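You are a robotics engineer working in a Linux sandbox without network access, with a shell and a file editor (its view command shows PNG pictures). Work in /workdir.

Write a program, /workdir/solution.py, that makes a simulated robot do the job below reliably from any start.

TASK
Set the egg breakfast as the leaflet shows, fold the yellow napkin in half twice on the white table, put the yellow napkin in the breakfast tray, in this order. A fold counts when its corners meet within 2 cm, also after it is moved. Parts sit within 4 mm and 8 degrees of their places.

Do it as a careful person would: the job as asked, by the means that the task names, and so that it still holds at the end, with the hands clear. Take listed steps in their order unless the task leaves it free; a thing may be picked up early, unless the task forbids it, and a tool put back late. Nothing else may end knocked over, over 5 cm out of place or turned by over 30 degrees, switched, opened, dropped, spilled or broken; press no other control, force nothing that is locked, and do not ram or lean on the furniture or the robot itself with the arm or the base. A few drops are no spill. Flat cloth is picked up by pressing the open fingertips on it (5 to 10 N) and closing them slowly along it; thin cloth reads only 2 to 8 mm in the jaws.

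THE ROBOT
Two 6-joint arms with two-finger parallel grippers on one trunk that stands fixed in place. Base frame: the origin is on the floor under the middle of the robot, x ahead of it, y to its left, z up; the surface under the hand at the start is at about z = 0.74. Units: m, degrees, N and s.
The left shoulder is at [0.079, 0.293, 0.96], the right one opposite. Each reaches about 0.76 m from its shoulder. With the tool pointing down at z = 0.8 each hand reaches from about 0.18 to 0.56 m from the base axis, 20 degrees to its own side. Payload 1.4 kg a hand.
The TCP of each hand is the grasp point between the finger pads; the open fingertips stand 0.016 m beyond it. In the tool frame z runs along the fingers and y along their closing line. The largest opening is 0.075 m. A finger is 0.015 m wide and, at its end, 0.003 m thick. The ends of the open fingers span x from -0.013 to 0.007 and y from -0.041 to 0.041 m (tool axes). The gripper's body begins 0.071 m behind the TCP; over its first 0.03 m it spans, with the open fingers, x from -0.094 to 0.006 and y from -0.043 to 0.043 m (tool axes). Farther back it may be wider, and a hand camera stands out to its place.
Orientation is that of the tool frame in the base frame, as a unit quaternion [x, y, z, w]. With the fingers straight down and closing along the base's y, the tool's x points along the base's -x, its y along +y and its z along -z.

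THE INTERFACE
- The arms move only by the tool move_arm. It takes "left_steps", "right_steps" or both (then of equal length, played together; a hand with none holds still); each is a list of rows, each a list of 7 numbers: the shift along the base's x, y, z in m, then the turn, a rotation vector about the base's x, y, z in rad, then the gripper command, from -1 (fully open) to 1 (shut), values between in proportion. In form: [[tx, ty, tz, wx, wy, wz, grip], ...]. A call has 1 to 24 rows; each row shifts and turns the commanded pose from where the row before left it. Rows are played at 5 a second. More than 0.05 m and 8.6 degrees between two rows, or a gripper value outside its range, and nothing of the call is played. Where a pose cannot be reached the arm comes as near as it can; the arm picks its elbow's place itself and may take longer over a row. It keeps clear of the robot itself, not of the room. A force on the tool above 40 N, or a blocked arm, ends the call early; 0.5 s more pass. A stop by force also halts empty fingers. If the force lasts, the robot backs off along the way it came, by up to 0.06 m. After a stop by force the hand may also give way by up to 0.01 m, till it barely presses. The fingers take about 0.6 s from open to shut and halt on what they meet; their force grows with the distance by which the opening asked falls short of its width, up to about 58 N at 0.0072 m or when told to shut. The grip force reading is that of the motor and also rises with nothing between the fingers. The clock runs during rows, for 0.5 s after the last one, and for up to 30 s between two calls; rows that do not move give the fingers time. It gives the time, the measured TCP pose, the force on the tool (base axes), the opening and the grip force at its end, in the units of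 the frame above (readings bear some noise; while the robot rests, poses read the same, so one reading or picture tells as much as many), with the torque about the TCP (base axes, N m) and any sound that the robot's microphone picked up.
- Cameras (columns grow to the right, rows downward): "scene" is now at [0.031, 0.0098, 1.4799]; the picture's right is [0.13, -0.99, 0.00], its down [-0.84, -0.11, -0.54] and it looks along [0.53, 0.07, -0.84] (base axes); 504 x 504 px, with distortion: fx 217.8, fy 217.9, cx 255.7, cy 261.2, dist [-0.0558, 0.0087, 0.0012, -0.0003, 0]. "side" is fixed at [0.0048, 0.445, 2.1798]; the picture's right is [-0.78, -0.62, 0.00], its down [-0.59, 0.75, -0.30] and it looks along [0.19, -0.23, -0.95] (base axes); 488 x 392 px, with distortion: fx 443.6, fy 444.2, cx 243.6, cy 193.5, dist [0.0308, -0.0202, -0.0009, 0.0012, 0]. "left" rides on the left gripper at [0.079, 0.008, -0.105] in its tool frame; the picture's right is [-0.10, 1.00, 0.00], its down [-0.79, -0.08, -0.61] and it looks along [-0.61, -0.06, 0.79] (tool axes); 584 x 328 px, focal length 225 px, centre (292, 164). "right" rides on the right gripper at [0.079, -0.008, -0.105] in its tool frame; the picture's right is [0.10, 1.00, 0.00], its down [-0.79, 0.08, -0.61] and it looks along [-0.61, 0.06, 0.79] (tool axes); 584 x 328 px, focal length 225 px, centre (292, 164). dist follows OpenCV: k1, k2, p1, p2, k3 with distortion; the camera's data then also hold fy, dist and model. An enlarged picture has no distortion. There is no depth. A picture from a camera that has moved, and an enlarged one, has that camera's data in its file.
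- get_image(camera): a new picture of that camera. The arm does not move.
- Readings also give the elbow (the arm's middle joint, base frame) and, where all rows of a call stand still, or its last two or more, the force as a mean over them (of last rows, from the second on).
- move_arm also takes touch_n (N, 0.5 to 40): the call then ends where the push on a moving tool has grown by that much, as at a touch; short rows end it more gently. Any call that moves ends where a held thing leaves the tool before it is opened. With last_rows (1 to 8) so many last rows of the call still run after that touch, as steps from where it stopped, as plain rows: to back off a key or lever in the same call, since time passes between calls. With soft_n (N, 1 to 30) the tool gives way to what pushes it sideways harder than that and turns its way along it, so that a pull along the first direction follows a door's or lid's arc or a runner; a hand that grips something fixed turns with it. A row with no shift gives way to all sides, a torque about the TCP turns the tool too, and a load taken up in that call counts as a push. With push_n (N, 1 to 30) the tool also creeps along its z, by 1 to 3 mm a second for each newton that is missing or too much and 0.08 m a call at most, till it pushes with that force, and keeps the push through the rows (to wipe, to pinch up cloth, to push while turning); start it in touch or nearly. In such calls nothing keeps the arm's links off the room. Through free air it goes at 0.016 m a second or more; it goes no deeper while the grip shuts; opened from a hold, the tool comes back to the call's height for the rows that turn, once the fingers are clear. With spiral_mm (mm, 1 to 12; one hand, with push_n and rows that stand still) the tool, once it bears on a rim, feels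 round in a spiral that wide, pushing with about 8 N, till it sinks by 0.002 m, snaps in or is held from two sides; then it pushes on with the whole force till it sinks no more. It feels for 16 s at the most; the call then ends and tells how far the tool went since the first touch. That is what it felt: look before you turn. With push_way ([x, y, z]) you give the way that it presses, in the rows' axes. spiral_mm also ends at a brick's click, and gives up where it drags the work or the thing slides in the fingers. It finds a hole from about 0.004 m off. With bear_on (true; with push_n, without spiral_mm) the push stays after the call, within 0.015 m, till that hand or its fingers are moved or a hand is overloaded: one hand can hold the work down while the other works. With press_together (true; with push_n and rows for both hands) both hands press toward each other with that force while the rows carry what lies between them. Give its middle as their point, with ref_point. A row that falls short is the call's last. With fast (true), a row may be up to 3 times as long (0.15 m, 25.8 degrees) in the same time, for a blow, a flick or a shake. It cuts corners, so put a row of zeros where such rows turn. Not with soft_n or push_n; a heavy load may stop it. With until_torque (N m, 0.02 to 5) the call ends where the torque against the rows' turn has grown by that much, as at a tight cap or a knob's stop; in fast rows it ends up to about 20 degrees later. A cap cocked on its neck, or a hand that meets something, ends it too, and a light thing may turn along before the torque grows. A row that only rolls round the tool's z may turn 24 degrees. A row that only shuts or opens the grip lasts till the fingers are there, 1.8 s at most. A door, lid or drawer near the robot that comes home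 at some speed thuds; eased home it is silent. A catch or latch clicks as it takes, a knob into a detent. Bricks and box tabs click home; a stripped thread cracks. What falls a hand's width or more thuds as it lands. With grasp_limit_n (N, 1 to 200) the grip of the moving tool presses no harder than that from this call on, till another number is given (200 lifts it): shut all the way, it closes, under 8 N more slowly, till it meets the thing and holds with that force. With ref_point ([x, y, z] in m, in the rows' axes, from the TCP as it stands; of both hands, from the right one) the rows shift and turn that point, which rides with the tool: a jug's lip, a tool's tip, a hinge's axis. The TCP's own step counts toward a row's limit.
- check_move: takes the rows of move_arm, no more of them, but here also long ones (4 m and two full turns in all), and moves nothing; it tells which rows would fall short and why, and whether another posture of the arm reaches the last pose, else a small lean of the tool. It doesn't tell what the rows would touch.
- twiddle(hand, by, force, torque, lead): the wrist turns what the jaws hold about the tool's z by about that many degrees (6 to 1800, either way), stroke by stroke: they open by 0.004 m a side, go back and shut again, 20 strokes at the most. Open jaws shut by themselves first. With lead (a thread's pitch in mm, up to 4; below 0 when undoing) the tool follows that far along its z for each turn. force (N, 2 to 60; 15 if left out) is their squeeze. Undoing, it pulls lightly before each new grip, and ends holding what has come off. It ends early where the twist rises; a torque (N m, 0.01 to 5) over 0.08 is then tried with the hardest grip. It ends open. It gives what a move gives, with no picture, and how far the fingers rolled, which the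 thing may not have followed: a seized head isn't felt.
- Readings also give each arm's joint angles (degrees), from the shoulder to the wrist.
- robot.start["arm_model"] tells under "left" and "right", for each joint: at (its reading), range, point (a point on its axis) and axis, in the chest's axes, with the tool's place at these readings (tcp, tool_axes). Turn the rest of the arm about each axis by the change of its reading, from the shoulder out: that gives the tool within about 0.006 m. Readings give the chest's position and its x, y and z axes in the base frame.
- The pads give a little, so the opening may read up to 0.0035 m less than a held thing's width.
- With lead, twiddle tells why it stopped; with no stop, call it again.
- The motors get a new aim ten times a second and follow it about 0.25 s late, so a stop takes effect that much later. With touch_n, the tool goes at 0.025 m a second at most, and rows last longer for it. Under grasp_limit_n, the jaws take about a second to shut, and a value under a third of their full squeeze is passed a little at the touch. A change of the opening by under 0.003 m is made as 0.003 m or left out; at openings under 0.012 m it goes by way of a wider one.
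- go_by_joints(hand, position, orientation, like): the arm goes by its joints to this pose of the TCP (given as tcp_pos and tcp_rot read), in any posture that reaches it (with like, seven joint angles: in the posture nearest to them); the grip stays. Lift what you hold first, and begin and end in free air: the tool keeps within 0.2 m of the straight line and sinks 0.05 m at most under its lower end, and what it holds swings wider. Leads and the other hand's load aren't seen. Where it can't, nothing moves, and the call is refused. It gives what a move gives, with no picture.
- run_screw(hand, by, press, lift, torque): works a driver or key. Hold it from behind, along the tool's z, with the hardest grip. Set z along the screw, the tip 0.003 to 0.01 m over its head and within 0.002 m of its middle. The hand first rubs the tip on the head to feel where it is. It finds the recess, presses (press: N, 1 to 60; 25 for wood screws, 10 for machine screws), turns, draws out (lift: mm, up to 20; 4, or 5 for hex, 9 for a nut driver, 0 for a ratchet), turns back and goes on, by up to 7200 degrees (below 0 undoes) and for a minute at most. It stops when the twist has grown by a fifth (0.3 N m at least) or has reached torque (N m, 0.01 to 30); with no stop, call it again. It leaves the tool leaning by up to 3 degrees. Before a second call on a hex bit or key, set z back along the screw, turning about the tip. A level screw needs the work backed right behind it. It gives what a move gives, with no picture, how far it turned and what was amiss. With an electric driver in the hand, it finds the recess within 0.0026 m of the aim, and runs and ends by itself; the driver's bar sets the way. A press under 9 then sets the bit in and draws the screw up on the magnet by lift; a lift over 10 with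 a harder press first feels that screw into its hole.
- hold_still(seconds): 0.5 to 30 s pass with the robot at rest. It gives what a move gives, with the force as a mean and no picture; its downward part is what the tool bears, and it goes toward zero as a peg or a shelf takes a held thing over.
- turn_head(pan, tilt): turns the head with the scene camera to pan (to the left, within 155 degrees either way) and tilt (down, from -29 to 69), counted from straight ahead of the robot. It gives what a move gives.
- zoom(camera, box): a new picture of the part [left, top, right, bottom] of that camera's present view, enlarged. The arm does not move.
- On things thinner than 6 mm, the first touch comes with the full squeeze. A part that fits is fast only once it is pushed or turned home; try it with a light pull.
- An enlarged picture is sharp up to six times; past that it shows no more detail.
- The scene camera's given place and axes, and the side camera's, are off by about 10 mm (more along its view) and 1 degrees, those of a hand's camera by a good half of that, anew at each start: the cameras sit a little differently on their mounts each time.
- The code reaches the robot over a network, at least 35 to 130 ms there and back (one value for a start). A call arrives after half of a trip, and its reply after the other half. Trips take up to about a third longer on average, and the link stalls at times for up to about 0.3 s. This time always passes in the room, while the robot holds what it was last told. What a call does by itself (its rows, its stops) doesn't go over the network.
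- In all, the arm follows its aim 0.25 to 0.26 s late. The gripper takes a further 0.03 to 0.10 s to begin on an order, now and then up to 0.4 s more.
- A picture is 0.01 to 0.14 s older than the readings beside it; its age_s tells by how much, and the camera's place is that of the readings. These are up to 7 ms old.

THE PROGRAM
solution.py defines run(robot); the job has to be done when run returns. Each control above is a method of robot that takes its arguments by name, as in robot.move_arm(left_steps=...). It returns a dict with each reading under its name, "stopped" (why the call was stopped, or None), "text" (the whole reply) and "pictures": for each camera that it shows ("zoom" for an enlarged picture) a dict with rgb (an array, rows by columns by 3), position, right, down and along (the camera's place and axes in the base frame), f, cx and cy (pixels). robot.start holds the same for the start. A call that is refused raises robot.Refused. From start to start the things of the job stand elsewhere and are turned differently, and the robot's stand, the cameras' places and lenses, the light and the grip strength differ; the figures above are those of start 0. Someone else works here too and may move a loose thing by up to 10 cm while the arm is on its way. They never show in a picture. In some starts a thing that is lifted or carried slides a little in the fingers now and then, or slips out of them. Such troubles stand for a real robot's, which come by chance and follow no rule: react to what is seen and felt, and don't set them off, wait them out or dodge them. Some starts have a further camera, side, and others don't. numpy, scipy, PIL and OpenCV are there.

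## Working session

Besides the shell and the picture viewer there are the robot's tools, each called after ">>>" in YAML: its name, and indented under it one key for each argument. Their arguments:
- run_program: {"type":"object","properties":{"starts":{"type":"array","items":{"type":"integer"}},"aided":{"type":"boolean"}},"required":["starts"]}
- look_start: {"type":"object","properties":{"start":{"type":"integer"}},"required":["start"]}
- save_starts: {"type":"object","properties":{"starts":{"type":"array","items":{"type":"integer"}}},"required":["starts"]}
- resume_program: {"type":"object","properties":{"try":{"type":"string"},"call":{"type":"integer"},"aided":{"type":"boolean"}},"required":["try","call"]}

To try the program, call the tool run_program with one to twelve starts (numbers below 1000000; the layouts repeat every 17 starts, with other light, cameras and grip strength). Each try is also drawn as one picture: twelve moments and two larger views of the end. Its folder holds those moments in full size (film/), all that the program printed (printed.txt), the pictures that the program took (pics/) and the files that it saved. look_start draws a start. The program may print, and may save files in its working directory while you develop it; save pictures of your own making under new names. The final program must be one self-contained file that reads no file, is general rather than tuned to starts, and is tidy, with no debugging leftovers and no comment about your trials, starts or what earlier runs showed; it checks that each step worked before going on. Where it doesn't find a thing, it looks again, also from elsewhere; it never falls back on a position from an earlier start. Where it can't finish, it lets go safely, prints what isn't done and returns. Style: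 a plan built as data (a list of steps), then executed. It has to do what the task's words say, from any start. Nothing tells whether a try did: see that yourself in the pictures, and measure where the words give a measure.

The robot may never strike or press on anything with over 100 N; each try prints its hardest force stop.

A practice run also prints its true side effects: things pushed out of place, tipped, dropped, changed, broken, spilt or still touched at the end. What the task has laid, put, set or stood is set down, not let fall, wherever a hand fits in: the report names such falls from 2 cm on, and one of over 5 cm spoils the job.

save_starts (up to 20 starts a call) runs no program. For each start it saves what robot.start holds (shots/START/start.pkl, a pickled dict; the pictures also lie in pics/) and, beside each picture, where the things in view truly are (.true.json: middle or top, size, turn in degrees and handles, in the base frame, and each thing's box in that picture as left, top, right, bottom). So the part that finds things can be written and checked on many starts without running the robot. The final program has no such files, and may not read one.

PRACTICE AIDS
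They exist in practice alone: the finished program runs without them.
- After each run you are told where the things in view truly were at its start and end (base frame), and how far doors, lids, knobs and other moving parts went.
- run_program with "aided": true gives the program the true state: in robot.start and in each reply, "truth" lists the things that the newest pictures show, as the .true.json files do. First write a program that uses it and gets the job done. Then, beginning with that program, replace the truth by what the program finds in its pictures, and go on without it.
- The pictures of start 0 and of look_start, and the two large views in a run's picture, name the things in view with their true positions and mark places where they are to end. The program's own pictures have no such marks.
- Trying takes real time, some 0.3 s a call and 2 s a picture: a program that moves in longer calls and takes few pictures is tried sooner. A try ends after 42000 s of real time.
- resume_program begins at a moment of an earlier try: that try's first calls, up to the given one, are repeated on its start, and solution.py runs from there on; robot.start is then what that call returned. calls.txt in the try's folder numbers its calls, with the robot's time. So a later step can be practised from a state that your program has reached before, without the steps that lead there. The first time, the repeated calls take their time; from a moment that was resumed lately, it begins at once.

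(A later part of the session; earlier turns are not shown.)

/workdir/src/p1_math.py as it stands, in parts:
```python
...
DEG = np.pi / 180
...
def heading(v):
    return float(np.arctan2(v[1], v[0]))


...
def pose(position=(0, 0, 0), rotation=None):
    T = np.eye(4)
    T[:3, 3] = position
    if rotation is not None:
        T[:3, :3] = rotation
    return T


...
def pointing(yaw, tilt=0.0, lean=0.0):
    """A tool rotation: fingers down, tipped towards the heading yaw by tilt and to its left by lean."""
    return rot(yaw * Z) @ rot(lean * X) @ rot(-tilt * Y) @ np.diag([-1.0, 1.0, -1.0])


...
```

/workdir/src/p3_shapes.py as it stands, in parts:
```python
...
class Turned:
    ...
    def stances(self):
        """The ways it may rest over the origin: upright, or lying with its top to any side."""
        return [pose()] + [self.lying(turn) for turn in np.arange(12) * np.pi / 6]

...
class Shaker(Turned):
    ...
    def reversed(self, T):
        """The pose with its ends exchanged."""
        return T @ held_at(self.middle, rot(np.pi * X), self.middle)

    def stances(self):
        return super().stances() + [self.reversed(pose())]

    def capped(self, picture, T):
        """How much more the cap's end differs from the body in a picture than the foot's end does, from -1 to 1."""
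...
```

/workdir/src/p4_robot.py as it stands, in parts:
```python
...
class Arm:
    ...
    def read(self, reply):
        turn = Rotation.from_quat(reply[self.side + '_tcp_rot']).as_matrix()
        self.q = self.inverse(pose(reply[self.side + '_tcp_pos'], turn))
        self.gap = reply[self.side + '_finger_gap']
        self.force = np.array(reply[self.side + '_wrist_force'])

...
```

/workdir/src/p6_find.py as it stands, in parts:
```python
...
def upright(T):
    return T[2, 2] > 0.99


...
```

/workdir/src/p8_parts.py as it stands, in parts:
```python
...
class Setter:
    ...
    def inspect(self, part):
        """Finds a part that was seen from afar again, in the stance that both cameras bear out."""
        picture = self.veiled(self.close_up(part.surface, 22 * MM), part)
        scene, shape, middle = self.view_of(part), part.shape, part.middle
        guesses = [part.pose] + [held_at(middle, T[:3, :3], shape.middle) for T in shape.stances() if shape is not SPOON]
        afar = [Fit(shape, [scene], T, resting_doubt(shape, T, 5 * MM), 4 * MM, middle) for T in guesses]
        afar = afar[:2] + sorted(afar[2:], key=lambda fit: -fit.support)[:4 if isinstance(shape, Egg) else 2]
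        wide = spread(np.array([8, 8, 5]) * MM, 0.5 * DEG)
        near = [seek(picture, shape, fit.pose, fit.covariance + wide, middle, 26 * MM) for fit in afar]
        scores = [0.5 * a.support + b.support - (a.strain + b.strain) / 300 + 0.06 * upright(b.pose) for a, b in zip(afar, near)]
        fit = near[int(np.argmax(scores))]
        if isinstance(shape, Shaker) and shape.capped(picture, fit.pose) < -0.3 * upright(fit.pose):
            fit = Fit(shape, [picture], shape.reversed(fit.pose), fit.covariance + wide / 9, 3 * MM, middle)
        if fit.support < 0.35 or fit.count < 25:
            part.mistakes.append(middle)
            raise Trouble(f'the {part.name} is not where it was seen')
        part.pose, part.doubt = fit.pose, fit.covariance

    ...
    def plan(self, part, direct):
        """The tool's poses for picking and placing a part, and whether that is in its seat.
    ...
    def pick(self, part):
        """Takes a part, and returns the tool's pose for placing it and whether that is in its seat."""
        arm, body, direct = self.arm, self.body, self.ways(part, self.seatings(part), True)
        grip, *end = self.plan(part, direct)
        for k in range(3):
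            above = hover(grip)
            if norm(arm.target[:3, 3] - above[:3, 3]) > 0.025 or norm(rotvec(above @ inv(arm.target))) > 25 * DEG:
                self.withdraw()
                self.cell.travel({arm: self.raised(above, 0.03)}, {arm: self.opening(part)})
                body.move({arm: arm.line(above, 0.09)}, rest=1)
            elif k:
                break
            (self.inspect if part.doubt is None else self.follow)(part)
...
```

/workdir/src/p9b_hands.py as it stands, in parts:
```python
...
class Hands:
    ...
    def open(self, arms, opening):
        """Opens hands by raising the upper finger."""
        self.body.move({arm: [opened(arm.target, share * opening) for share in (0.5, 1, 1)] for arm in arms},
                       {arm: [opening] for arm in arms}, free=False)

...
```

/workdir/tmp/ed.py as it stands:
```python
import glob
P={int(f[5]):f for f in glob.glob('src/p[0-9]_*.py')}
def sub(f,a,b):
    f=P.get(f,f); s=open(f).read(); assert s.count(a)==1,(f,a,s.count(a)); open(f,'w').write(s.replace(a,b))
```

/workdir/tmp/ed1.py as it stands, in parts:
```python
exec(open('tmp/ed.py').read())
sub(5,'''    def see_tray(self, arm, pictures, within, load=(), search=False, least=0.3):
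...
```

>>> run_program:
  starts: [287,288,289,290,291,293,295,297,299,301,302,303]
  aided: true

```text
start 287: the program ran to its end; ended at 1075 s after 439 calls; force stops 0; side effects: none; picture: runs/038_start287/film.png
truly, at the start (base frame, m): breakfast tray middle [0.404, -0.137, 0.751], turned -93.0 degrees; egg cup middle [0.366, -0.323, 0.765], turned -89.0 degrees; brown boiled egg middle [0.453, -0.458, 0.768], turned -81.0 degrees; egg cup middle [0.364, -0.451, 0.761], turned -74.0 degrees; white boiled egg middle [0.441, -0.322, 0.776], turned -89.0 degrees; salt shaker middle [0.516, -0.32, 0.772], turned -89.0 degrees; pepper shaker middle [0.517, -0.388, 0.772], turned -89.0 degrees; wooden egg spoon middle [0.286, -0.358, 0.756], turned -89.0 degrees; yellow napkin middle [0.408, 0.222, 0.742], its own corners [[0.581, 0.04, 0.74], [0.593, 0.393, 0.74], [0.234, 0.402, 0.74], [0.221, 0.053, 0.74]], 100% lying open; white table top [0.546, -0.29, 0.74], turned 90.0 degrees; breakfast tray top [0.347, -0.134, 0.746], turned -93.0 degrees; egg cup tray middle [0.391, -0.356, 0.748], turned -89.0 degrees
truly, at the end (base frame, m): breakfast tray middle [0.402, -0.138, 0.751], turned -93.0 degrees; egg cup middle [0.54, -0.06, 0.767], turned -72.0 degrees; brown boiled egg middle [0.54, -0.06, 0.801], turned -36.0 degrees; egg cup middle [0.531, -0.228, 0.767], turned -32.0 degrees; white boiled egg middle [0.531, -0.228, 0.8], turned -77.0 degrees; salt shaker middle [0.536, -0.118, 0.774], turned -36.0 degrees; pepper shaker middle [0.533, -0.172, 0.774], turned -23.0 degrees; wooden egg spoon middle [0.479, -0.144, 0.759], turned -93.0 degrees; yellow napkin middle [0.331, -0.127, 0.754], its own corners [[0.266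, -0.047, 0.75], [0.268, -0.05, 0.753], [0.262, -0.049, 0.751], [0.266, -0.045, 0.75]], 23% lying open; white table top [0.546, -0.29, 0.74], turned 90.0 degrees; breakfast tray top [0.344, -0.135, 0.746], turned -93.0 degrees; egg cup tray middle [0.391, -0.357, 0.748], turned -89.0 degrees
Failed to set the salt shaker: the salt shaker is not in its place.
Failed to set the pepper shaker: the pepper shaker is not in its place.

start 288: the program ran to its end; ended at 1054 s after 442 calls; force stops 0; side effects: none; picture: runs/038_start288/film.png
truly, at the start (base frame, m): breakfast tray middle [0.495, -0.242, 0.751], turned -92.0 degrees; egg cup middle [0.439, -0.506, 0.765], turned 89.0 degrees; brown boiled egg middle [0.508, -0.494, 0.776], turned -90.0 degrees; egg cup middle [0.478, -0.614, 0.761], turned 131.0 degrees; white boiled egg middle [0.508, -0.426, 0.776], turned -90.0 degrees; salt shaker middle [0.583, -0.426, 0.772], turned -90.0 degrees; pepper shaker middle [0.583, -0.494, 0.772], turned -90.0 degrees; wooden egg spoon middle [0.353, -0.461, 0.756], turned -90.0 degrees; yellow napkin middle [0.473, 0.112, 0.742], its own corners [[0.623, -0.089, 0.74], [0.678, 0.26, 0.74], [0.321, 0.312, 0.74], [0.267, -0.033, 0.74]], 100% lying open; white table top [0.596, -0.39, 0.74], turned 90.0 degrees; breakfast tray top [0.437, -0.24, 0.746], turned -92.0 degrees; egg cup tray middle [0.458, -0.46, 0.748], turned -90.0 degrees
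truly, at the end (base frame, m): breakfast tray middle [0.492, -0.243, 0.751], turned -92.0 degrees; egg cup middle [0.622, -0.332, 0.767], turned 122.0 degrees; brown boiled egg middle [0.628, -0.164, 0.8], turned -53.0 degrees; egg cup middle [0.628, -0.164, 0.767], turned 173.0 degrees; white boiled egg middle [0.622, -0.332, 0.8], turned -79.0 degrees; salt shaker middle [0.626, -0.222, 0.774], turned -30.0 degrees; pepper shaker middle [0.583, -0.493, 0.772], turned -90.0 degrees; wooden egg spoon middle [0.57, -0.247, 0.759], turned -93.0 degrees; yellow napkin middle [0.438, -0.25, 0.753], its own corners [[0.366, -0.164, 0.746], [0.373, -0.169, 0.748], [0.36, -0.171, 0.747], [0.369, -0.16, 0.746]], 24% lying open; white table top [0.596, -0.39, 0.74], turned 90.0 degrees; breakfast tray top [0.434, -0.241, 0.746], turned -92.0 degrees; egg cup tray middle [0.458, -0.459, 0.748], turned -90.0 degrees
Failed to set the pepper shaker: the pepper shaker is not in its place.
Failed to complete the breakfast: out of place: pepper shaker.
Failed to have the breakfast still set: out of place: pepper shaker.

start 289: the program ran to its end; ended at 968 s after 467 calls; force stops 0; side effects: none; picture: runs/038_start289/film.png
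truly, at the start (base frame, m): breakfast tray middle [0.46, -0.02, 0.751], turned -96.0 degrees; egg cup middle [0.412, -0.222, 0.765], turned -91.0 degrees; brown boiled egg middle [0.511, -0.377, 0.768], turned -163.0 degrees; egg cup middle [0.43, -0.41, 0.761], turned 118.0 degrees; white boiled egg middle [0.487, -0.223, 0.776], turned -91.0 degrees; salt shaker middle [0.562, -0.225, 0.772], turned -91.0 degrees; pepper shaker middle [0.561, -0.292, 0.772], turned -91.0 degrees; wooden egg spoon middle [0.331, -0.255, 0.756], turned -91.0 degrees; yellow napkin middle [0.44, 0.292, 0.742], its own corners [[0.619, 0.116, 0.74], [0.619, 0.469, 0.74], [0.259, 0.466, 0.74], [0.259, 0.116, 0.74]], 100% lying open; white table top [0.596, -0.19, 0.74], turned 90.0 degrees; breakfast tray top [0.403, -0.014, 0.746], turned -96.0 degrees; egg cup tray middle [0.436, -0.257, 0.748], turned -91.0 degrees
truly, at the end (base frame, m): breakfast tray middle [0.454, -0.026, 0.751], turned -97.0 degrees; egg cup middle [0.577, -0.125, 0.767], turned -84.0 degrees; brown boiled egg middle [0.598, 0.041, 0.8], turned -119.0 degrees; egg cup middle [0.598, 0.041, 0.767], turned 171.0 degrees; white boiled egg middle [0.577, -0.125, 0.8], turned -84.0 degrees; salt shaker middle [0.59, -0.016, 0.774], turned -58.0 degrees; pepper shaker middle [0.583, -0.07, 0.774], turned -37.0 degrees; wooden egg spoon middle [0.532, -0.035, 0.759], turned -97.0 degrees; yellow napkin middle [0.389, -0.008, 0.753], its own corners [[0.324, 0.077, 0.746], [0.33, 0.074, 0.747], [0.33, 0.071, 0.747], [0.319, 0.076, 0.747]], 23% lying open; white table top [0.596, -0.19, 0.74], turned 90.0 degrees; breakfast tray top [0.397, -0.019, 0.746], turned -97.0 degrees
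Failed to set the pepper shaker: the pepper shaker is not in its place.

start 290: the program ran to its end; ended at 1218 s after 489 calls; force stops 0; side effects: none; picture: runs/038_start290/film.png
truly, at the start (base frame, m): breakfast tray middle [0.444, -0.028, 0.751], turned -95.0 degrees; egg cup middle [0.431, -0.229, 0.765], turned -87.0 degrees; brown boiled egg middle [0.509, -0.293, 0.776], turned -87.0 degrees; egg cup middle [0.434, -0.297, 0.765], turned -87.0 degrees; white boiled egg middle [0.424, -0.413, 0.768], turned 34.0 degrees; salt shaker middle [0.58, -0.22, 0.772], turned -87.0 degrees; pepper shaker middle [0.584, -0.288, 0.772], turned -87.0 degrees; wooden egg spoon middle [0.353, -0.268, 0.756], turned -87.0 degrees; yellow napkin middle [0.444, 0.319, 0.742], its own corners [[0.623, 0.143, 0.74], [0.624, 0.496, 0.74], [0.264, 0.493, 0.74], [0.263, 0.144, 0.74]], 100% lying open; white table top [0.596, -0.19, 0.74], turned 90.0 degrees; breakfast tray top [0.387, -0.024, 0.746], turned -95.0 degrees; egg cup tray middle [0.457, -0.261, 0.748], turned -87.0 degrees
truly, at the end (base frame, m): breakfast tray middle [0.443, -0.029, 0.751], turned -95.0 degrees; egg cup middle [0.584, 0.044, 0.767], turned -61.0 degrees; brown boiled egg middle [0.584, 0.044, 0.801], turned -47.0 degrees; egg cup middle [0.57, -0.124, 0.767], turned -61.0 degrees; white boiled egg middle [0.57, -0.124, 0.8], turned 74.0 degrees; salt shaker middle [0.578, -0.014, 0.774], turned -38.0 degrees; pepper shaker middle [0.574, -0.067, 0.774], turned -34.0 degrees; wooden egg spoon middle [0.521, -0.034, 0.759], turned -94.0 degrees; yellow napkin middle [0.379, -0.02, 0.753], its own corners [[0.314, 0.054, 0.746], [0.338, 0.063, 0.75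], [0.305, 0.064, 0.746], [0.31, 0.053, 0.748]], 23% lying open; white table top [0.596, -0.19, 0.74], turned 90.0 degrees; breakfast tray top [0.385, -0.024, 0.746], turned -95.0 degrees
Failed to set the salt shaker: the salt shaker is not in its place.
Failed to set the pepper shaker: the pepper shaker is not in its place.
Failed to complete the breakfast: out of place: pepper shaker.

start 291: the program ran to its end; ended at 1012 s after 461 calls; force stops 0; side effects: none; picture: runs/038_start291/film.png
truly, at the start (base frame, m): breakfast tray middle [0.522, -0.155, 0.751], turned -84.0 degrees; egg cup middle [0.528, -0.554, 0.761], turned 168.0 degrees; brown boiled egg middle [0.538, -0.445, 0.776], turned -94.0 degrees; egg cup middle [0.465, -0.41, 0.765], turned 130.0 degrees; white boiled egg middle [0.542, -0.377, 0.776], turned -94.0 degrees; salt shaker middle [0.617, -0.382, 0.772], turned -94.0 degrees; pepper shaker middle [0.613, -0.45, 0.772], turned -94.0 degrees; wooden egg spoon middle [0.385, -0.401, 0.756], turned -94.0 degrees; yellow napkin middle [0.515, 0.129, 0.742], its own corners [[0.693, -0.049, 0.74], [0.696, 0.305, 0.74], [0.336, 0.304, 0.74], [0.333, -0.045, 0.74]], 100% lying open; white table top [0.646, -0.34, 0.74], turned 90.0 degrees; breakfast tray top [0.465, -0.162, 0.746], turned -84.0 degrees; egg cup tray middle [0.49, -0.407, 0.748], turned -94.0 degrees
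truly, at the end (base frame, m): breakfast tray middle [0.513, -0.162, 0.751], turned -84.0 degrees; egg cup middle [0.655, -0.23, 0.767], turned -154.0 degrees; brown boiled egg middle [0.637, -0.064, 0.8], turned -53.0 degrees; egg cup middle [0.637, -0.064, 0.767], turned 170.0 degrees; white boiled egg middle [0.655, -0.23, 0.801], turned -75.0 degrees; salt shaker middle [0.642, -0.12, 0.774], turned -31.0 degrees; pepper shaker middle [0.648, -0.174, 0.774], turned -77.0 degrees; wooden egg spoon middle [0.591, -0.154, 0.759], turned -84.0 degrees; yellow napkin middle [0.463, -0.166, 0.754], its own corners [[0.377, -0.102, 0.746], [0.389, -0.097, 0.747], [0.379, -0.092, 0.746], [0.38, -0.105, 0.747]], 23% lying open; white table top [0.646, -0.34, 0.74], turned 90.0 degrees; breakfast tray top [0.456, -0.168, 0.746], turned -84.0 degrees
Failed to set the pepper shaker: the pepper shaker is not in its place.
Failed to complete the breakfast: out of place: pepper shaker.

start 293: the program ran to its end; ended at 1054 s after 483 calls; force stops 0; side effects: none; picture: runs/038_start293/film.png
truly, at the start (base frame, m): breakfast tray middle [0.393, -0.063, 0.751], turned -92.0 degrees; egg cup middle [0.384, -0.296, 0.765], turned 29.0 degrees; brown boiled egg middle [0.45, -0.438, 0.768], turned 110.0 degrees; egg cup middle [0.37, -0.423, 0.761], turned -35.0 degrees; white boiled egg middle [0.461, -0.27, 0.776], turned -89.0 degrees; salt shaker middle [0.536, -0.268, 0.772], turned -89.0 degrees; pepper shaker middle [0.537, -0.336, 0.772], turned -89.0 degrees; wooden egg spoon middle [0.306, -0.308, 0.756], turned -89.0 degrees; yellow napkin middle [0.409, 0.259, 0.742], its own corners [[0.607, 0.104, 0.74], [0.567, 0.456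, 0.74], [0.21, 0.412, 0.74], [0.249, 0.064, 0.74]], 100% lying open; white table top [0.546, -0.24, 0.74], turned 90.0 degrees; breakfast tray top [0.336, -0.061, 0.746], turned -92.0 degrees; egg cup tray middle [0.411, -0.305, 0.748], turned -89.0 degrees
truly, at the end (base frame, m): breakfast tray middle [0.392, -0.069, 0.751], turned -92.0 degrees; egg cup middle [0.523, -0.157, 0.767], turned 35.0 degrees; brown boiled egg middle [0.529, 0.01, 0.8], turned 163.0 degrees; egg cup middle [0.529, 0.01, 0.767], turned 29.0 degrees; white boiled egg middle [0.523, -0.157, 0.8], turned -77.0 degrees; salt shaker middle [0.526, -0.047, 0.774], turned -48.0 degrees; pepper shaker middle [0.524, -0.101, 0.774], turned -19.0 degrees; wooden egg spoon middle [0.471, -0.072, 0.759], turned -92.0 degrees; yellow napkin middle [0.329, -0.063, 0.754], its own corners [[0.26, 0.011, 0.746], [0.267, 0.015, 0.755], [0.26, 0.018, 0.749], [0.257, 0.018, 0.747]], 22% lying open; white table top [0.546, -0.24, 0.74], turned 90.0 degrees; breakfast tray top [0.335, -0.066, 0.746], turned -92.0 degrees
truly, parts that move: door lever turns from 0 (shut) to 40 (open) degrees: -0 at the start, -0 to -0 on the way, -0 at the end
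Failed to set the pepper shaker: the pepper shaker is not in its place.
Failed to complete the breakfast: out of place: pepper shaker.

start 295: the program ran to its end; ended at 884 s after 446 calls; force stops 0; side effects: none; picture: runs/038_start295/film.png
truly, at the start (base frame, m): breakfast tray middle [0.467, -0.162, 0.751], turned -89.0 degrees; egg cup middle [0.482, -0.537, 0.761], turned -26.0 degrees; brown boiled egg middle [0.508, -0.444, 0.776], turned -90.0 degrees; egg cup middle [0.407, -0.39, 0.765], turned 98.0 degrees; white boiled egg middle [0.407, -0.529, 0.768], turned 108.0 degrees; salt shaker middle [0.583, -0.376, 0.772], turned -90.0 degrees; pepper shaker middle [0.583, -0.444, 0.772], turned -90.0 degrees; wooden egg spoon middle [0.353, -0.41, 0.756], turned -90.0 degrees; yellow napkin middle [0.442, 0.173, 0.742], its own corners [[0.633, 0.011, 0.74], [0.608, 0.363, 0.74], [0.25, 0.334, 0.74], [0.274, -0.014, 0.74]], 100% lying open; white table top [0.596, -0.34, 0.74], turned 90.0 degrees; breakfast tray top [0.409, -0.162, 0.746], turned -89.0 degrees; egg cup tray middle [0.458, -0.41, 0.748], turned -90.0 degrees
truly, at the end (base frame, m): breakfast tray middle [0.464, -0.162, 0.751], turned -89.0 degrees; egg cup middle [0.599, -0.245, 0.767], turned -8.0 degrees; brown boiled egg middle [0.597, -0.077, 0.8], turned -52.0 degrees; egg cup middle [0.597, -0.077, 0.767], turned 127.0 degrees; white boiled egg middle [0.599, -0.245, 0.801], turned 141.0 degrees; salt shaker middle [0.598, -0.134, 0.774], turned -31.0 degrees; pepper shaker middle [0.599, -0.189, 0.774], turned -8.0 degrees; wooden egg spoon middle [0.544, -0.161, 0.759], turned -90.0 degrees; yellow napkin middle [0.424, -0.166, 0.752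], its own corners [[0.346, -0.087, 0.746], [0.346, -0.089, 0.747], [0.343, -0.097, 0.747], [0.338, -0.093, 0.746]], 24% lying open; white table top [0.596, -0.34, 0.74], turned 90.0 degrees; breakfast tray top [0.407, -0.163, 0.746], turned -89.0 degrees; egg cup tray middle [0.458, -0.41, 0.748], turned -90.0 degrees
Failed to set the pepper shaker: the pepper shaker is not in its place.

start 297: the program ran to its end; ended at 1194 s after 547 calls; force stops 0; side effects: none; picture: runs/038_start297/film.png
truly, at the start (base frame, m): breakfast tray middle [0.491, -0.028, 0.751], turned -94.0 degrees; egg cup middle [0.415, -0.246, 0.765], turned -81.0 degrees; brown boiled egg middle [0.512, -0.378, 0.763], turned 29.0 degrees; egg cup middle [0.426, -0.313, 0.765], turned -81.0 degrees; white boiled egg middle [0.49, -0.235, 0.776], turned -81.0 degrees; salt shaker middle [0.564, -0.223, 0.772], turned -81.0 degrees; pepper shaker middle [0.574, -0.291, 0.772], turned -81.0 degrees; wooden egg spoon middle [0.342, -0.292, 0.756], turned -81.0 degrees; yellow napkin middle [0.48, 0.325, 0.742], its own corners [[0.667, 0.157, 0.74], [0.652, 0.51, 0.74], [0.292, 0.491, 0.74], [0.307, 0.142, 0.74]], 100% lying open; white table top [0.596, -0.19, 0.74], turned 90.0 degrees; breakfast tray top [0.434, -0.025, 0.746], turned -94.0 degrees; egg cup tray middle [0.445, -0.276, 0.748], turned -81.0 degrees
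truly, at the end (base frame, m): breakfast tray middle [0.487, -0.031, 0.751], turned -94.0 degrees; egg cup middle [0.627, 0.044, 0.767], turned -43.0 degrees; brown boiled egg middle [0.627, 0.044, 0.8], turned -155.0 degrees; egg cup middle [0.615, -0.124, 0.767], turned -71.0 degrees; white boiled egg middle [0.615, -0.124, 0.801], turned -80.0 degrees; salt shaker middle [0.622, -0.013, 0.774], turned -55.0 degrees; pepper shaker middle [0.575, -0.29, 0.772], turned -81.0 degrees; wooden egg spoon middle [0.566, -0.037, 0.759], turned -94.0 degrees; yellow napkin middle [0.43, -0.009, 0.754], its own corners [[0.364, 0.064, 0.746], [0.376, 0.066, 0.755], [0.361, 0.07, 0.747], [0.38, 0.07, 0.746]], 22% lying open; white table top [0.596, -0.19, 0.74], turned 90.0 degrees; breakfast tray top [0.429, -0.027, 0.746], turned -94.0 degrees
Failed to set the pepper shaker: the pepper shaker is not in its place.
Failed to complete the breakfast: out of place: pepper shaker.
Failed to have the breakfast still set: out of place: pepper shaker.

start 299: the program ran to its end; ended at 803 s after 500 calls; force stops 0; side effects: none; picture: runs/038_start299/film.png
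truly, at the start (base frame, m): breakfast tray middle [0.525, -0.217, 0.751], turned -93.0 degrees; egg cup middle [0.482, -0.416, 0.765], turned -89.0 degrees; brown boiled egg middle [0.56, -0.586, 0.768], turned 35.0 degrees; egg cup middle [0.452, -0.602, 0.761], turned 121.0 degrees; white boiled egg middle [0.512, -0.474, 0.772], turned -4.0 degrees; salt shaker middle [0.632, -0.412, 0.772], turned -89.0 degrees; pepper shaker middle [0.634, -0.48, 0.772], turned -89.0 degrees; wooden egg spoon middle [0.403, -0.453, 0.756], turned -89.0 degrees; yellow napkin middle [0.523, 0.124, 0.742], its own corners [[0.702, -0.053, 0.74], [0.703, 0.3, 0.74], [0.343, 0.298, 0.74], [0.342, -0.052, 0.74]], 100% lying open; white table top [0.646, -0.39, 0.74], turned 90.0 degrees; breakfast tray top [0.467, -0.214, 0.746], turned -93.0 degrees; egg cup tray middle [0.508, -0.449, 0.748], turned -89.0 degrees
truly, at the end (base frame, m): breakfast tray middle [0.516, -0.218, 0.751], turned -93.0 degrees; egg cup middle [0.645, -0.308, 0.767], turned -73.0 degrees; brown boiled egg middle [0.653, -0.142, 0.801], turned 55.0 degrees; egg cup middle [0.654, -0.142, 0.767], turned 176.0 degrees; white boiled egg middle [0.645, -0.308, 0.8], turned 16.0 degrees; salt shaker middle [0.65, -0.199, 0.774], turned -39.0 degrees; pepper shaker middle [0.647, -0.252, 0.774], turned -29.0 degrees; wooden egg spoon middle [0.595, -0.224, 0.759], turned -92.0 degrees; yellow napkin middle [0.462, -0.209, 0.753], its own corners [[0.383, -0.147, 0.748], [0.391, -0.119, 0.747], [0.382, -0.141, 0.754], [0.381, -0.141, 0.747]], 24% lying open; white table top [0.646, -0.39, 0.74], turned 90.0 degrees; breakfast tray top [0.458, -0.214, 0.746], turned -93.0 degrees

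start 301: the program ran to its end; ended at 989 s after 441 calls; force stops 0; side effects: none; picture: runs/038_start301/film.png
truly, at the start (base frame, m): breakfast tray middle [0.461, -0.113, 0.751], turned -94.0 degrees; egg cup middle [0.422, -0.314, 0.765], turned 1.0 degrees; brown boiled egg middle [0.509, -0.395, 0.776], turned -91.0 degrees; egg cup middle [0.437, -0.496, 0.761], turned 83.0 degrees; white boiled egg middle [0.441, -0.387, 0.772], turned 91.0 degrees; salt shaker middle [0.585, -0.328, 0.772], turned -91.0 degrees; pepper shaker middle [0.584, -0.396, 0.772], turned -91.0 degrees; wooden egg spoon middle [0.355, -0.359, 0.756], turned -91.0 degrees; yellow napkin middle [0.441, 0.207, 0.742], its own corners [[0.632, 0.044, 0.74], [0.607, 0.397, 0.74], [0.249, 0.368, 0.74], [0.273, 0.019, 0.74]], 100% lying open; white table top [0.596, -0.29, 0.74], turned 90.0 degrees; breakfast tray top [0.404, -0.11, 0.746], turned -94.0 degrees; egg cup tray middle [0.46, -0.36, 0.748], turned -91.0 degrees
truly, at the end (base frame, m): breakfast tray middle [0.459, -0.114, 0.751], turned -94.0 degrees; egg cup middle [0.587, -0.207, 0.767], turned 17.0 degrees; brown boiled egg middle [0.599, -0.039, 0.801], turned -54.0 degrees; egg cup middle [0.599, -0.039, 0.767], turned 138.0 degrees; white boiled egg middle [0.587, -0.207, 0.801], turned 115.0 degrees; salt shaker middle [0.593, -0.096, 0.774], turned -48.0 degrees; pepper shaker middle [0.584, -0.396, 0.772], turned -91.0 degrees; wooden egg spoon middle [0.538, -0.12, 0.759], turned -94.0 degrees; yellow napkin middle [0.408, -0.112, 0.752], its own corners [[0.331, -0.027, 0.746], [0.335, -0.029, 0.749], [0.332, -0.031, 0.748], [0.327, -0.035, 0.747]], 24% lying open; white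 table top [0.596, -0.29, 0.74], turned 90.0 degrees; breakfast tray top [0.401, -0.11, 0.746], turned -94.0 degrees
Failed to set the pepper shaker: the pepper shaker is not in its place.
Failed to complete the breakfast: out of place: pepper shaker.
Failed to have the breakfast still set: out of place: pepper shaker.

start 302: the program ran to its end; ended at 760 s after 466 calls; force stops 0; side effects: none; picture: runs/038_start302/film.png
truly, at the start (base frame, m): breakfast tray middle [0.41, -0.108, 0.751], turned 92.0 degrees; egg cup middle [0.356, -0.319, 0.765], turned -115.0 degrees; brown boiled egg middle [0.384, -0.514, 0.768], turned 157.0 degrees; egg cup middle [0.456, -0.465, 0.761], turned 6.0 degrees; white boiled egg middle [0.454, -0.322, 0.776], turned -92.0 degrees; salt shaker middle [0.529, -0.324, 0.772], turned -92.0 degrees; pepper shaker middle [0.527, -0.392, 0.772], turned -92.0 degrees; wooden egg spoon middle [0.298, -0.351, 0.756], turned -92.0 degrees; yellow napkin middle [0.421, 0.199, 0.742], its own corners [[0.6, 0.023, 0.74], [0.601, 0.376, 0.74], [0.24, 0.373, 0.74], [0.24, 0.024, 0.74]], 100% lying open; white table top [0.546, -0.29, 0.74], turned 90.0 degrees; breakfast tray top [0.467, -0.106, 0.746], turned 92.0 degrees; egg cup tray middle [0.403, -0.354, 0.748], turned -92.0 degrees
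truly, at the end (base frame, m): breakfast tray middle [0.409, -0.109, 0.751], turned 92.0 degrees; egg cup middle [0.272, -0.031, 0.767], turned -47.0 degrees; brown boiled egg middle [0.279, -0.198, 0.801], turned -116.0 degrees; egg cup middle [0.279, -0.198, 0.767], turned 94.0 degrees; white boiled egg middle [0.272, -0.031, 0.8], turned -25.0 degrees; salt shaker middle [0.276, -0.142, 0.774], turned -35.0 degrees; pepper shaker middle [0.274, -0.089, 0.774], turned -24.0 degrees; wooden egg spoon middle [0.331, -0.111, 0.759], turned 92.0 degrees; yellow napkin middle [0.463, -0.103, 0.758], its own corners [[0.387, -0.028, 0.746], [0.399, -0.043, 0.753], [0.397, -0.038, 0.748], [0.382, -0.046, 0.746]], 22% lying open; white table top [0.546, -0.29, 0.74], turned 90.0 degrees; breakfast tray top [0.467, -0.107, 0.746], turned 92.0 degrees; egg cup tray middle [0.402, -0.353, 0.748], turned -92.0 degrees

start 303: the program ran to its end; ended at 832 s after 510 calls; force stops 1, the hardest at 40 N; side effects: none; picture: runs/038_start303/film.png
truly, at the start (base frame, m): breakfast tray middle [0.477, -0.071, 0.751], turned 92.0 degrees; egg cup middle [0.405, -0.352, 0.765], turned 90.0 degrees; brown boiled egg middle [0.398, -0.307, 0.765], turned 53.0 degrees; egg cup middle [0.5, -0.441, 0.761], turned 12.0 degrees; white boiled egg middle [0.428, -0.456, 0.768], turned -26.0 degrees; salt shaker middle [0.583, -0.276, 0.772], turned -90.0 degrees; pepper shaker middle [0.583, -0.344, 0.772], turned -90.0 degrees; wooden egg spoon middle [0.353, -0.311, 0.756], turned -90.0 degrees; yellow napkin middle [0.471, 0.249, 0.742], its own corners [[0.65, 0.073, 0.74], [0.651, 0.426, 0.74], [0.29, 0.423, 0.74], [0.29, 0.074, 0.74]], 100%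 lying open; white table top [0.596, -0.24, 0.74], turned 90.0 degrees; breakfast tray top [0.535, -0.069, 0.746], turned 92.0 degrees; egg cup tray middle [0.458, -0.31, 0.748], turned -90.0 degrees
truly, at the end (base frame, m): breakfast tray middle [0.476, -0.072, 0.751], turned 92.0 degrees; egg cup middle [0.34, 0.008, 0.767], turned 169.0 degrees; brown boiled egg middle [0.345, -0.16, 0.801], turned 30.0 degrees; egg cup middle [0.344, -0.159, 0.767], turned 57.0 degrees; white boiled egg middle [0.34, 0.008, 0.801], turned 50.0 degrees; salt shaker middle [0.343, -0.103, 0.774], turned -43.0 degrees; pepper shaker middle [0.341, -0.05, 0.774], turned -35.0 degrees; wooden egg spoon middle [0.396, -0.075, 0.759], turned 91.0 degrees; yellow napkin middle [0.533, -0.055, 0.754], its own corners [[0.459, 0.002, 0.746], [0.474, 0.017, 0.752], [0.465, 0.017, 0.75], [0.457, 0.008, 0.75]], 24% lying open; white table top [0.596, -0.24, 0.74], turned 90.0 degrees; breakfast tray top [0.534, -0.07, 0.746], turned 92.0 degrees
```

```bash
cd /workdir; grep -n "pepper" -A6 runs/038_start301/log.txt | grep -v "^--" | cut -c1-200 | sed -n 1,40p; grep -c BUG runs/038_*/log.txt; grep -n "class Shaker" -A42 src/p3_shapes.py
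```

```text
45:[89 t=147 r=536] STEP set the pepper shaker
46:[89 t=147 r=536] == pepper shaker
47:[89 t=147 r=550] TROUBLE there is no way to grip the pepper shaker ([245.6, 10.6, -1.3], 0, 3)
48:[89 t=147 r=550] == pepper shaker
49-[93 t=162 r=619] survey 2 ['S', 'S', 'S', (1, 175), (7, 0), (4, 0), (16, 0)]
50:[93 t=162 r=643] TROUBLE there is no way to grip the pepper shaker ([245.6, 10.6, -1.3], 0, 3)
51:[93 t=162 r=643] == pepper shaker
52-[95 t=162 r=709] survey 2 ['S', 'S', 'S', (1, 175), (7, 0), (4, 0), (16, 0)]
53:[95 t=162 r=740] TROUBLE there is no way to grip the pepper shaker ([245.6, 10.6, -1.3], 0, 3)
54:[95 t=162 r=740] == pepper shaker
55-[97 t=162 r=795] survey 2 ['S', 'S', 'S', (1, 175), (7, 0), (4, 0), (16, 0)]
56:[97 t=162 r=830] TROUBLE there is no way to grip the pepper shaker ([245.6, 10.6, -1.3], 0, 3)
57:[97 t=162 r=830] == pepper shaker
58-[99 t=162 r=891] survey 2 ['S', 'S', 'S', (1, 175), (7, 0), (4, 0), (16, 0)]
59:[99 t=162 r=932] TROUBLE there is no way to grip the pepper shaker ([245.6, 10.6, -1.3], 0, 3)
60:[99 t=162 r=932] == pepper shaker
61-[101 t=162 r=988] survey 2 ['S', 'S', 'S', (1, 175), (7, 0), (4, 0), (16, 0)]
62:[101 t=162 r=1003] TROUBLE there is no way to grip the pepper shaker ([245.6, 10.6, -1.3], 0, 3)
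63:[101 t=162 r=1003] == pepper shaker
64-[103 t=162 r=1099] survey 2 ['S', 'S', 'S', (1, 175), (7, 0), (4, 0), (16, 0)]
65:[103 t=162 r=1139] TROUBLE there is no way to grip the pepper shaker ([245.6, 10.6, -1.3], 0, 3)
66:[103 t=162 r=1139] == pepper shaker
67-[105 t=162 r=1236] survey 2 ['S', 'S', 'S', (1, 175), (7, 0), (4, 0), (16, 0)]
68:[105 t=162 r=1275] TROUBLE there is no way to grip the pepper shaker ([245.6, 10.6, -1.3], 0, 3)
69:[105 t=162 r=1275] == pepper shaker
70-[107 t=162 r=1360] survey 2 ['S', 'S', 'S', (1, 175), (7, 0), (4, 0), (16, 0)]
71:[107 t=162 r=1421] TROUBLE there is no way to grip the pepper shaker ([245.6, 10.6, -1.3], 0, 3)
72:[107 t=162 r=1421] FAILED set the pepper shaker the pepper shaker is not in its place
73-[107 t=162 r=1421] STEP set the brown boiled egg
74-[107 t=162 r=1421] == brown boiled egg
75-[110 t=338 r=1507]   inspect [0.9, 0.9, 0.3, 0.49, 0.26, 0.89]  err[1.7, -4.4, 0.4] tilt 1/0 
76-[112 t=341 r=1518]   follow [0.92]  err[1.1, -3.9, -0.3] tilt 1/0 tool[6.5, 2.9, 22.3]
77-[114 t=342 r=1523]   follow [0.95]  err[1.1, -4.0, -0.4] tilt 1/0 tool[0.7, -0.0, 10.2]
78-[115 t=344 r=1530] picked gap 41.0 tilt 35 q [-11, 34, 114, -4, -2, -2] place q [27, 59, 60, 25, -2, -1] 
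117:[185 t=442 r=1874] == pepper shaker
118-[187 t=442 r=1881] survey 2 ['S', 'S', 'S', (2, 175), 'S', 'S', 'S']
119:[187 t=442 r=1889] TROUBLE there is no way to grip the pepper shaker ([245.6, 10.6, -1.3], 0, 3)
120:[187 t=442 r=1889] == pepper shaker
121-[189 t=442 r=1912] survey 2 ['S', 'S', 'S', (2, 175), 'S', 'S', 'S']
122:[189 t=442 r=1920] TROUBLE there is no way to grip the pepper shaker ([245.6, 10.6, -1.3], 0, 3)
runs/038_start287/log.txt:0
runs/038_start288/log.txt:0
runs/038_start289/log.txt:0
runs/038_start290/log.txt:0
runs/038_start291/log.txt:0
runs/038_start293/log.txt:0
runs/038_start295/log.txt:0
runs/038_start297/log.txt:0
runs/038_start299/log.txt:0
runs/038_start301/log.txt:0
runs/038_start302/log.txt:0
runs/038_start303/log.txt:0
147:class Shaker(Turned):
148-    """Its outline is much the same either way up, so its metal cap has to tell."""
149-
150-    def __init__(self, radius, colour):
151-        super().__init__([(radius - 0.1, 0), (radius, 0.2), (radius, 48.4), (12, 54.7)], 36, 90, colour, (10, 36),
152-                         [(radius, 42.2), (12, 54.7)])
153-
154-    def reversed(self, T):
155-        """The pose with its ends exchanged."""
156-        return T @ held_at(self.middle, rot(np.pi * X), self.middle)
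157-
158-    def stances(self):
159-        return super().stances() + [self.reversed(pose())]
160-
161-    def capped(self, picture, T):
162-        """How much more the cap's end differs from the body in a picture than the foot's end does, from -1 to 1."""
163-        around = self.radius * np.array([level(heading(apply(inv(T), picture.eye)) + a) for a in np.linspace(-0.7, 0.7, 7)])
164-        pixels = picture.project(apply(T, around + np.array([4, 7, 10, 20, 27, 34, 44.5, 47, 49.5])[:, None, None] * MM * Z))
165-        foot, body, cap = np.where(picture.shows(pixels), sample(picture.channels, pixels)[..., 0], np.nan).reshape(3, 3, -1)
166-        contrasts = [np.abs(end[:, None] - body).ravel() for end in (cap, foot)]
167-        contrasts = [contrast[np.isfinite(contrast)] for contrast in contrasts]
168-        if min(map(len, contrasts)) < 15:
169-            return 0.0
170-        cap, foot = (contrast.mean() + 0.05 for contrast in contrasts)
171-        return (cap - foot) / (cap + foot)
172-
173-
174-class Egg(Turned):
175-    """In a cup it turns about the point BALL."""
176-    PAD, BALL = np.array([1, 0, 10]) * MM, 21 * MM * Z
177-
178-    def __init__(self, colour):
179-        a = np.linspace(-np.pi / 2, np.pi / 2, 61)
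180-        r = np.cos(a) * (1 - 0.112 * np.sin(a) + 0.072 * np.sin(a) ** 3)
181-        super().__init__(np.c_[21.1 * r / r.max(), 28.5 * (1 + np.sin(a))], 26, 88, colour, (26, 52))
182-
183-    def stances(self):
184-        """In a ring it may also rest tipped."""
185-        tipped = [rot(tip * DEG * level(turn)) for tip, n in ((25, 5), (55, 7), (180, 1)) for turn in np.arange(n) * 2 * np.pi / n]
186-        return super().stances() + [held_at(0.028 * Z, R, self.middle) for R in tipped]
187-
188-    def tips(self):
189-        """It stays tipped in a cup, and is then gripped again."""
```

```bash
cd /workdir; python3 - <<'E'
exec(open('tmp/ed.py').read())
sub(3,'''    def stances(self):
        return super().stances() + [self.reversed(pose())]

''','')
sub(3,'"""Its outline is much the same either way up, so its metal cap has to tell."""','"""When it lies, its outline is much the same end for end, so its metal cap has to tell."""')
sub(8,"if isinstance(shape, Shaker) and shape.capped(picture, fit.pose) < -0.3 * upright(fit.pose):","if isinstance(shape, Shaker) and not upright(fit.pose) and shape.capped(picture, fit.pose) < 0:")
sub(8,'''        grip, *end = self.plan(part, direct)
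        for k in range(3):''','''        grip = pose(part.middle + 0.03 * Z, pointing(heading(part.middle - arm.base), 25 * DEG))
        with suppress(Trouble):
            grip = self.plan(part, direct)[0]
        for k in range(3):''')
E
grep -n "def upright" -A3 src/*.py | head -5
for s in 287 288 289 290 291 293 295 297 299 301 302 303; do echo "$s $(grep -E 'FOLD 1|FOLD 2|IN tray' runs/038_start$s/log.txt | sed -E 's/.*(FOLD 1|FOLD 2|IN tray) \[\[[^a-z]*\]\] (.*)/\2/' | sed -E 's/ [LR]\[.*//; s/, /,/g' | tr '\n' '|')"; done; for s in 287 288 289 290 291 293 295 297 299 301 302 303; do grep -E "FINAL" runs/038_start$s/log.txt | sed -E 's/.*r=([0-9]+)\] FINAL/\1/; s/, /,/g'; done
```

```text
src/p6_find.py:28:def upright(T):
src/p6_find.py-29-    return T[2, 2] > 0.99
src/p6_find.py-30-
src/p6_find.py-31-
287 3-0:[-7,5,0] 2-1:[-4,-4,1] |max 8 |max 6 |
288 3-0:[-8,6,3] 2-1:[1,0,1] |max 10 |max 14 |
289 3-0:[7,0,2] 2-1:[-7,-10,4] |max 14 |max 12 |
290 3-0:[-3,1,0] 2-1:[-14,-1,2] |max 29 |max 32 |
291 3-0:[-1,7,0] 2-1:[-8,-6,2] |max 12 |max 13 |
293 3-0:[-13,4,0] 2-1:[-10,-7,6] |max 14 |max 12 |
295 3-0:[1,-2,0] 2-1:[4,-5,1] |max 10 |max 10 |
297 3-0:[-4,15,0] 2-1:[4,1,2] |max 24 |max 19 |
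299 3-0:[-11,7,10] 2-1:[-1,-5,0] |max 27 |max 29 |
301 3-0:[5,1,3] 2-1:[0,-3,1] |max 12 |max 10 |
302 3-0:[13,3,0] 2-1:[-6,-9,0] |max 14 |max 20 |
303 3-0:[-15,4,17] 2-1:[-6,-4,7] |max 24 |max 22 |
5093 [([-1.1,-0.1,0.2],0),([-0.9,-0.3,0.2],0),([0.0,-1.0,0.7],0),([0.1,-1.2,0.7],0),([-1.1,-0.1,0.2],0),([-0.9,-0.3,-0.8],1),([2.0,-1.6,0.5],0)]
5438 [([0.3,-0.6,0.2],0),([0.4,-0.8,0.2],0),([1.3,-0.6,0.7],0),([219.7,-34.1,-1.3],0),([0.3,-0.6,-0.8],2),([0.4,-0.8,-0.8],1),([1.3,-0.7,0.5],0)]
5021 [([-0.0,1.0,0.2],0),([-0.7,0.3,0.2],0),([0.5,-0.0,0.7],0),([1.0,-0.4,0.7],0),([-0.0,1.0,-0.8],1),([-0.7,0.3,-0.8],0),([-0.6,-0.3,0.5],0)]
5941 [([-1.0,0.3,0.2],0),([-0.4,1.0,0.2],0),([0.3,-0.6,0.7],0),([-0.6,0.0,0.7],0),([-1.0,0.3,0.2],1),([-0.4,1.0,-0.8],1),([-1.8,-0.7,0.5],0)]
5011 [([-0.5,-0.2,0.2],0),([-1.5,0.3,0.2],0),([-1.3,-1.1,0.7],0),([-1.0,-0.8,0.7],0),([-0.5,-0.2,-0.8],0),([-1.5,0.3,0.2],1),([0.2,-0.4,0.5],0)]
5184 [([0.3,0.4,0.2],0),([-0.6,0.2,0.2],0),([0.3,-0.6,0.7],0),([0.4,-0.8,0.7],0),([0.3,0.4,-0.8],1),([-0.6,0.2,-0.8],1),([0.2,0.3,0.5],0)]
4667 [([1.3,0.7,0.2],0),([1.3,-0.3,0.2],0),([1.3,0.7,0.7],0),([2.4,0.7,0.7],0),([1.3,0.7,-0.8],1),([1.3,-0.3,0.2],1),([0.4,1.2,0.5],0)]
5706 [([-0.6,0.6,0.2],0),([-0.2,0.4,0.2],0),([-0.4,-0.4,0.7],0),([225.2,-27.9,-1.3],0),([-0.6,0.6,-0.8],0),([-0.2,0.4,0.2],1),([0.5,0.4,0.5],0)]
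4525 [([0.9,0.0,0.2],0),([-0.9,-0.3,0.2],0),([1.0,-1.0,0.7],0),([0.1,-1.2,0.7],0),([0.9,-1.0,0.2],3),([-0.9,-0.3,-0.8],2),([1.9,0.4,0.5],0)]
4911 [([-0.6,0.6,0.2],0),([-0.2,0.4,0.2],0),([-0.3,-1.4,0.7],0),([245.6,10.6,-1.3],0),([-0.6,0.6,0.2],1),([-0.2,0.4,0.2],3),([0.5,0.4,0.5],0)]
4195 [([-0.4,-0.8,0.2],0),([-1.3,0.4,0.2],0),([-1.3,0.3,0.7],0),([-2.3,0.4,0.7],0),([-0.4,-0.8,0.2],0),([-1.3,0.4,-0.8],1),([0.7,-0.8,0.5],0)]
4522 [([1.7,1.2,0.2],0),([0.7,-0.7,0.2],0),([0.7,0.2,0.7],0),([-0.3,0.3,0.7],0),([0.6,0.2,0.2],1),([0.7,-0.7,0.2],1),([-0.2,1.3,0.5],0)]
```

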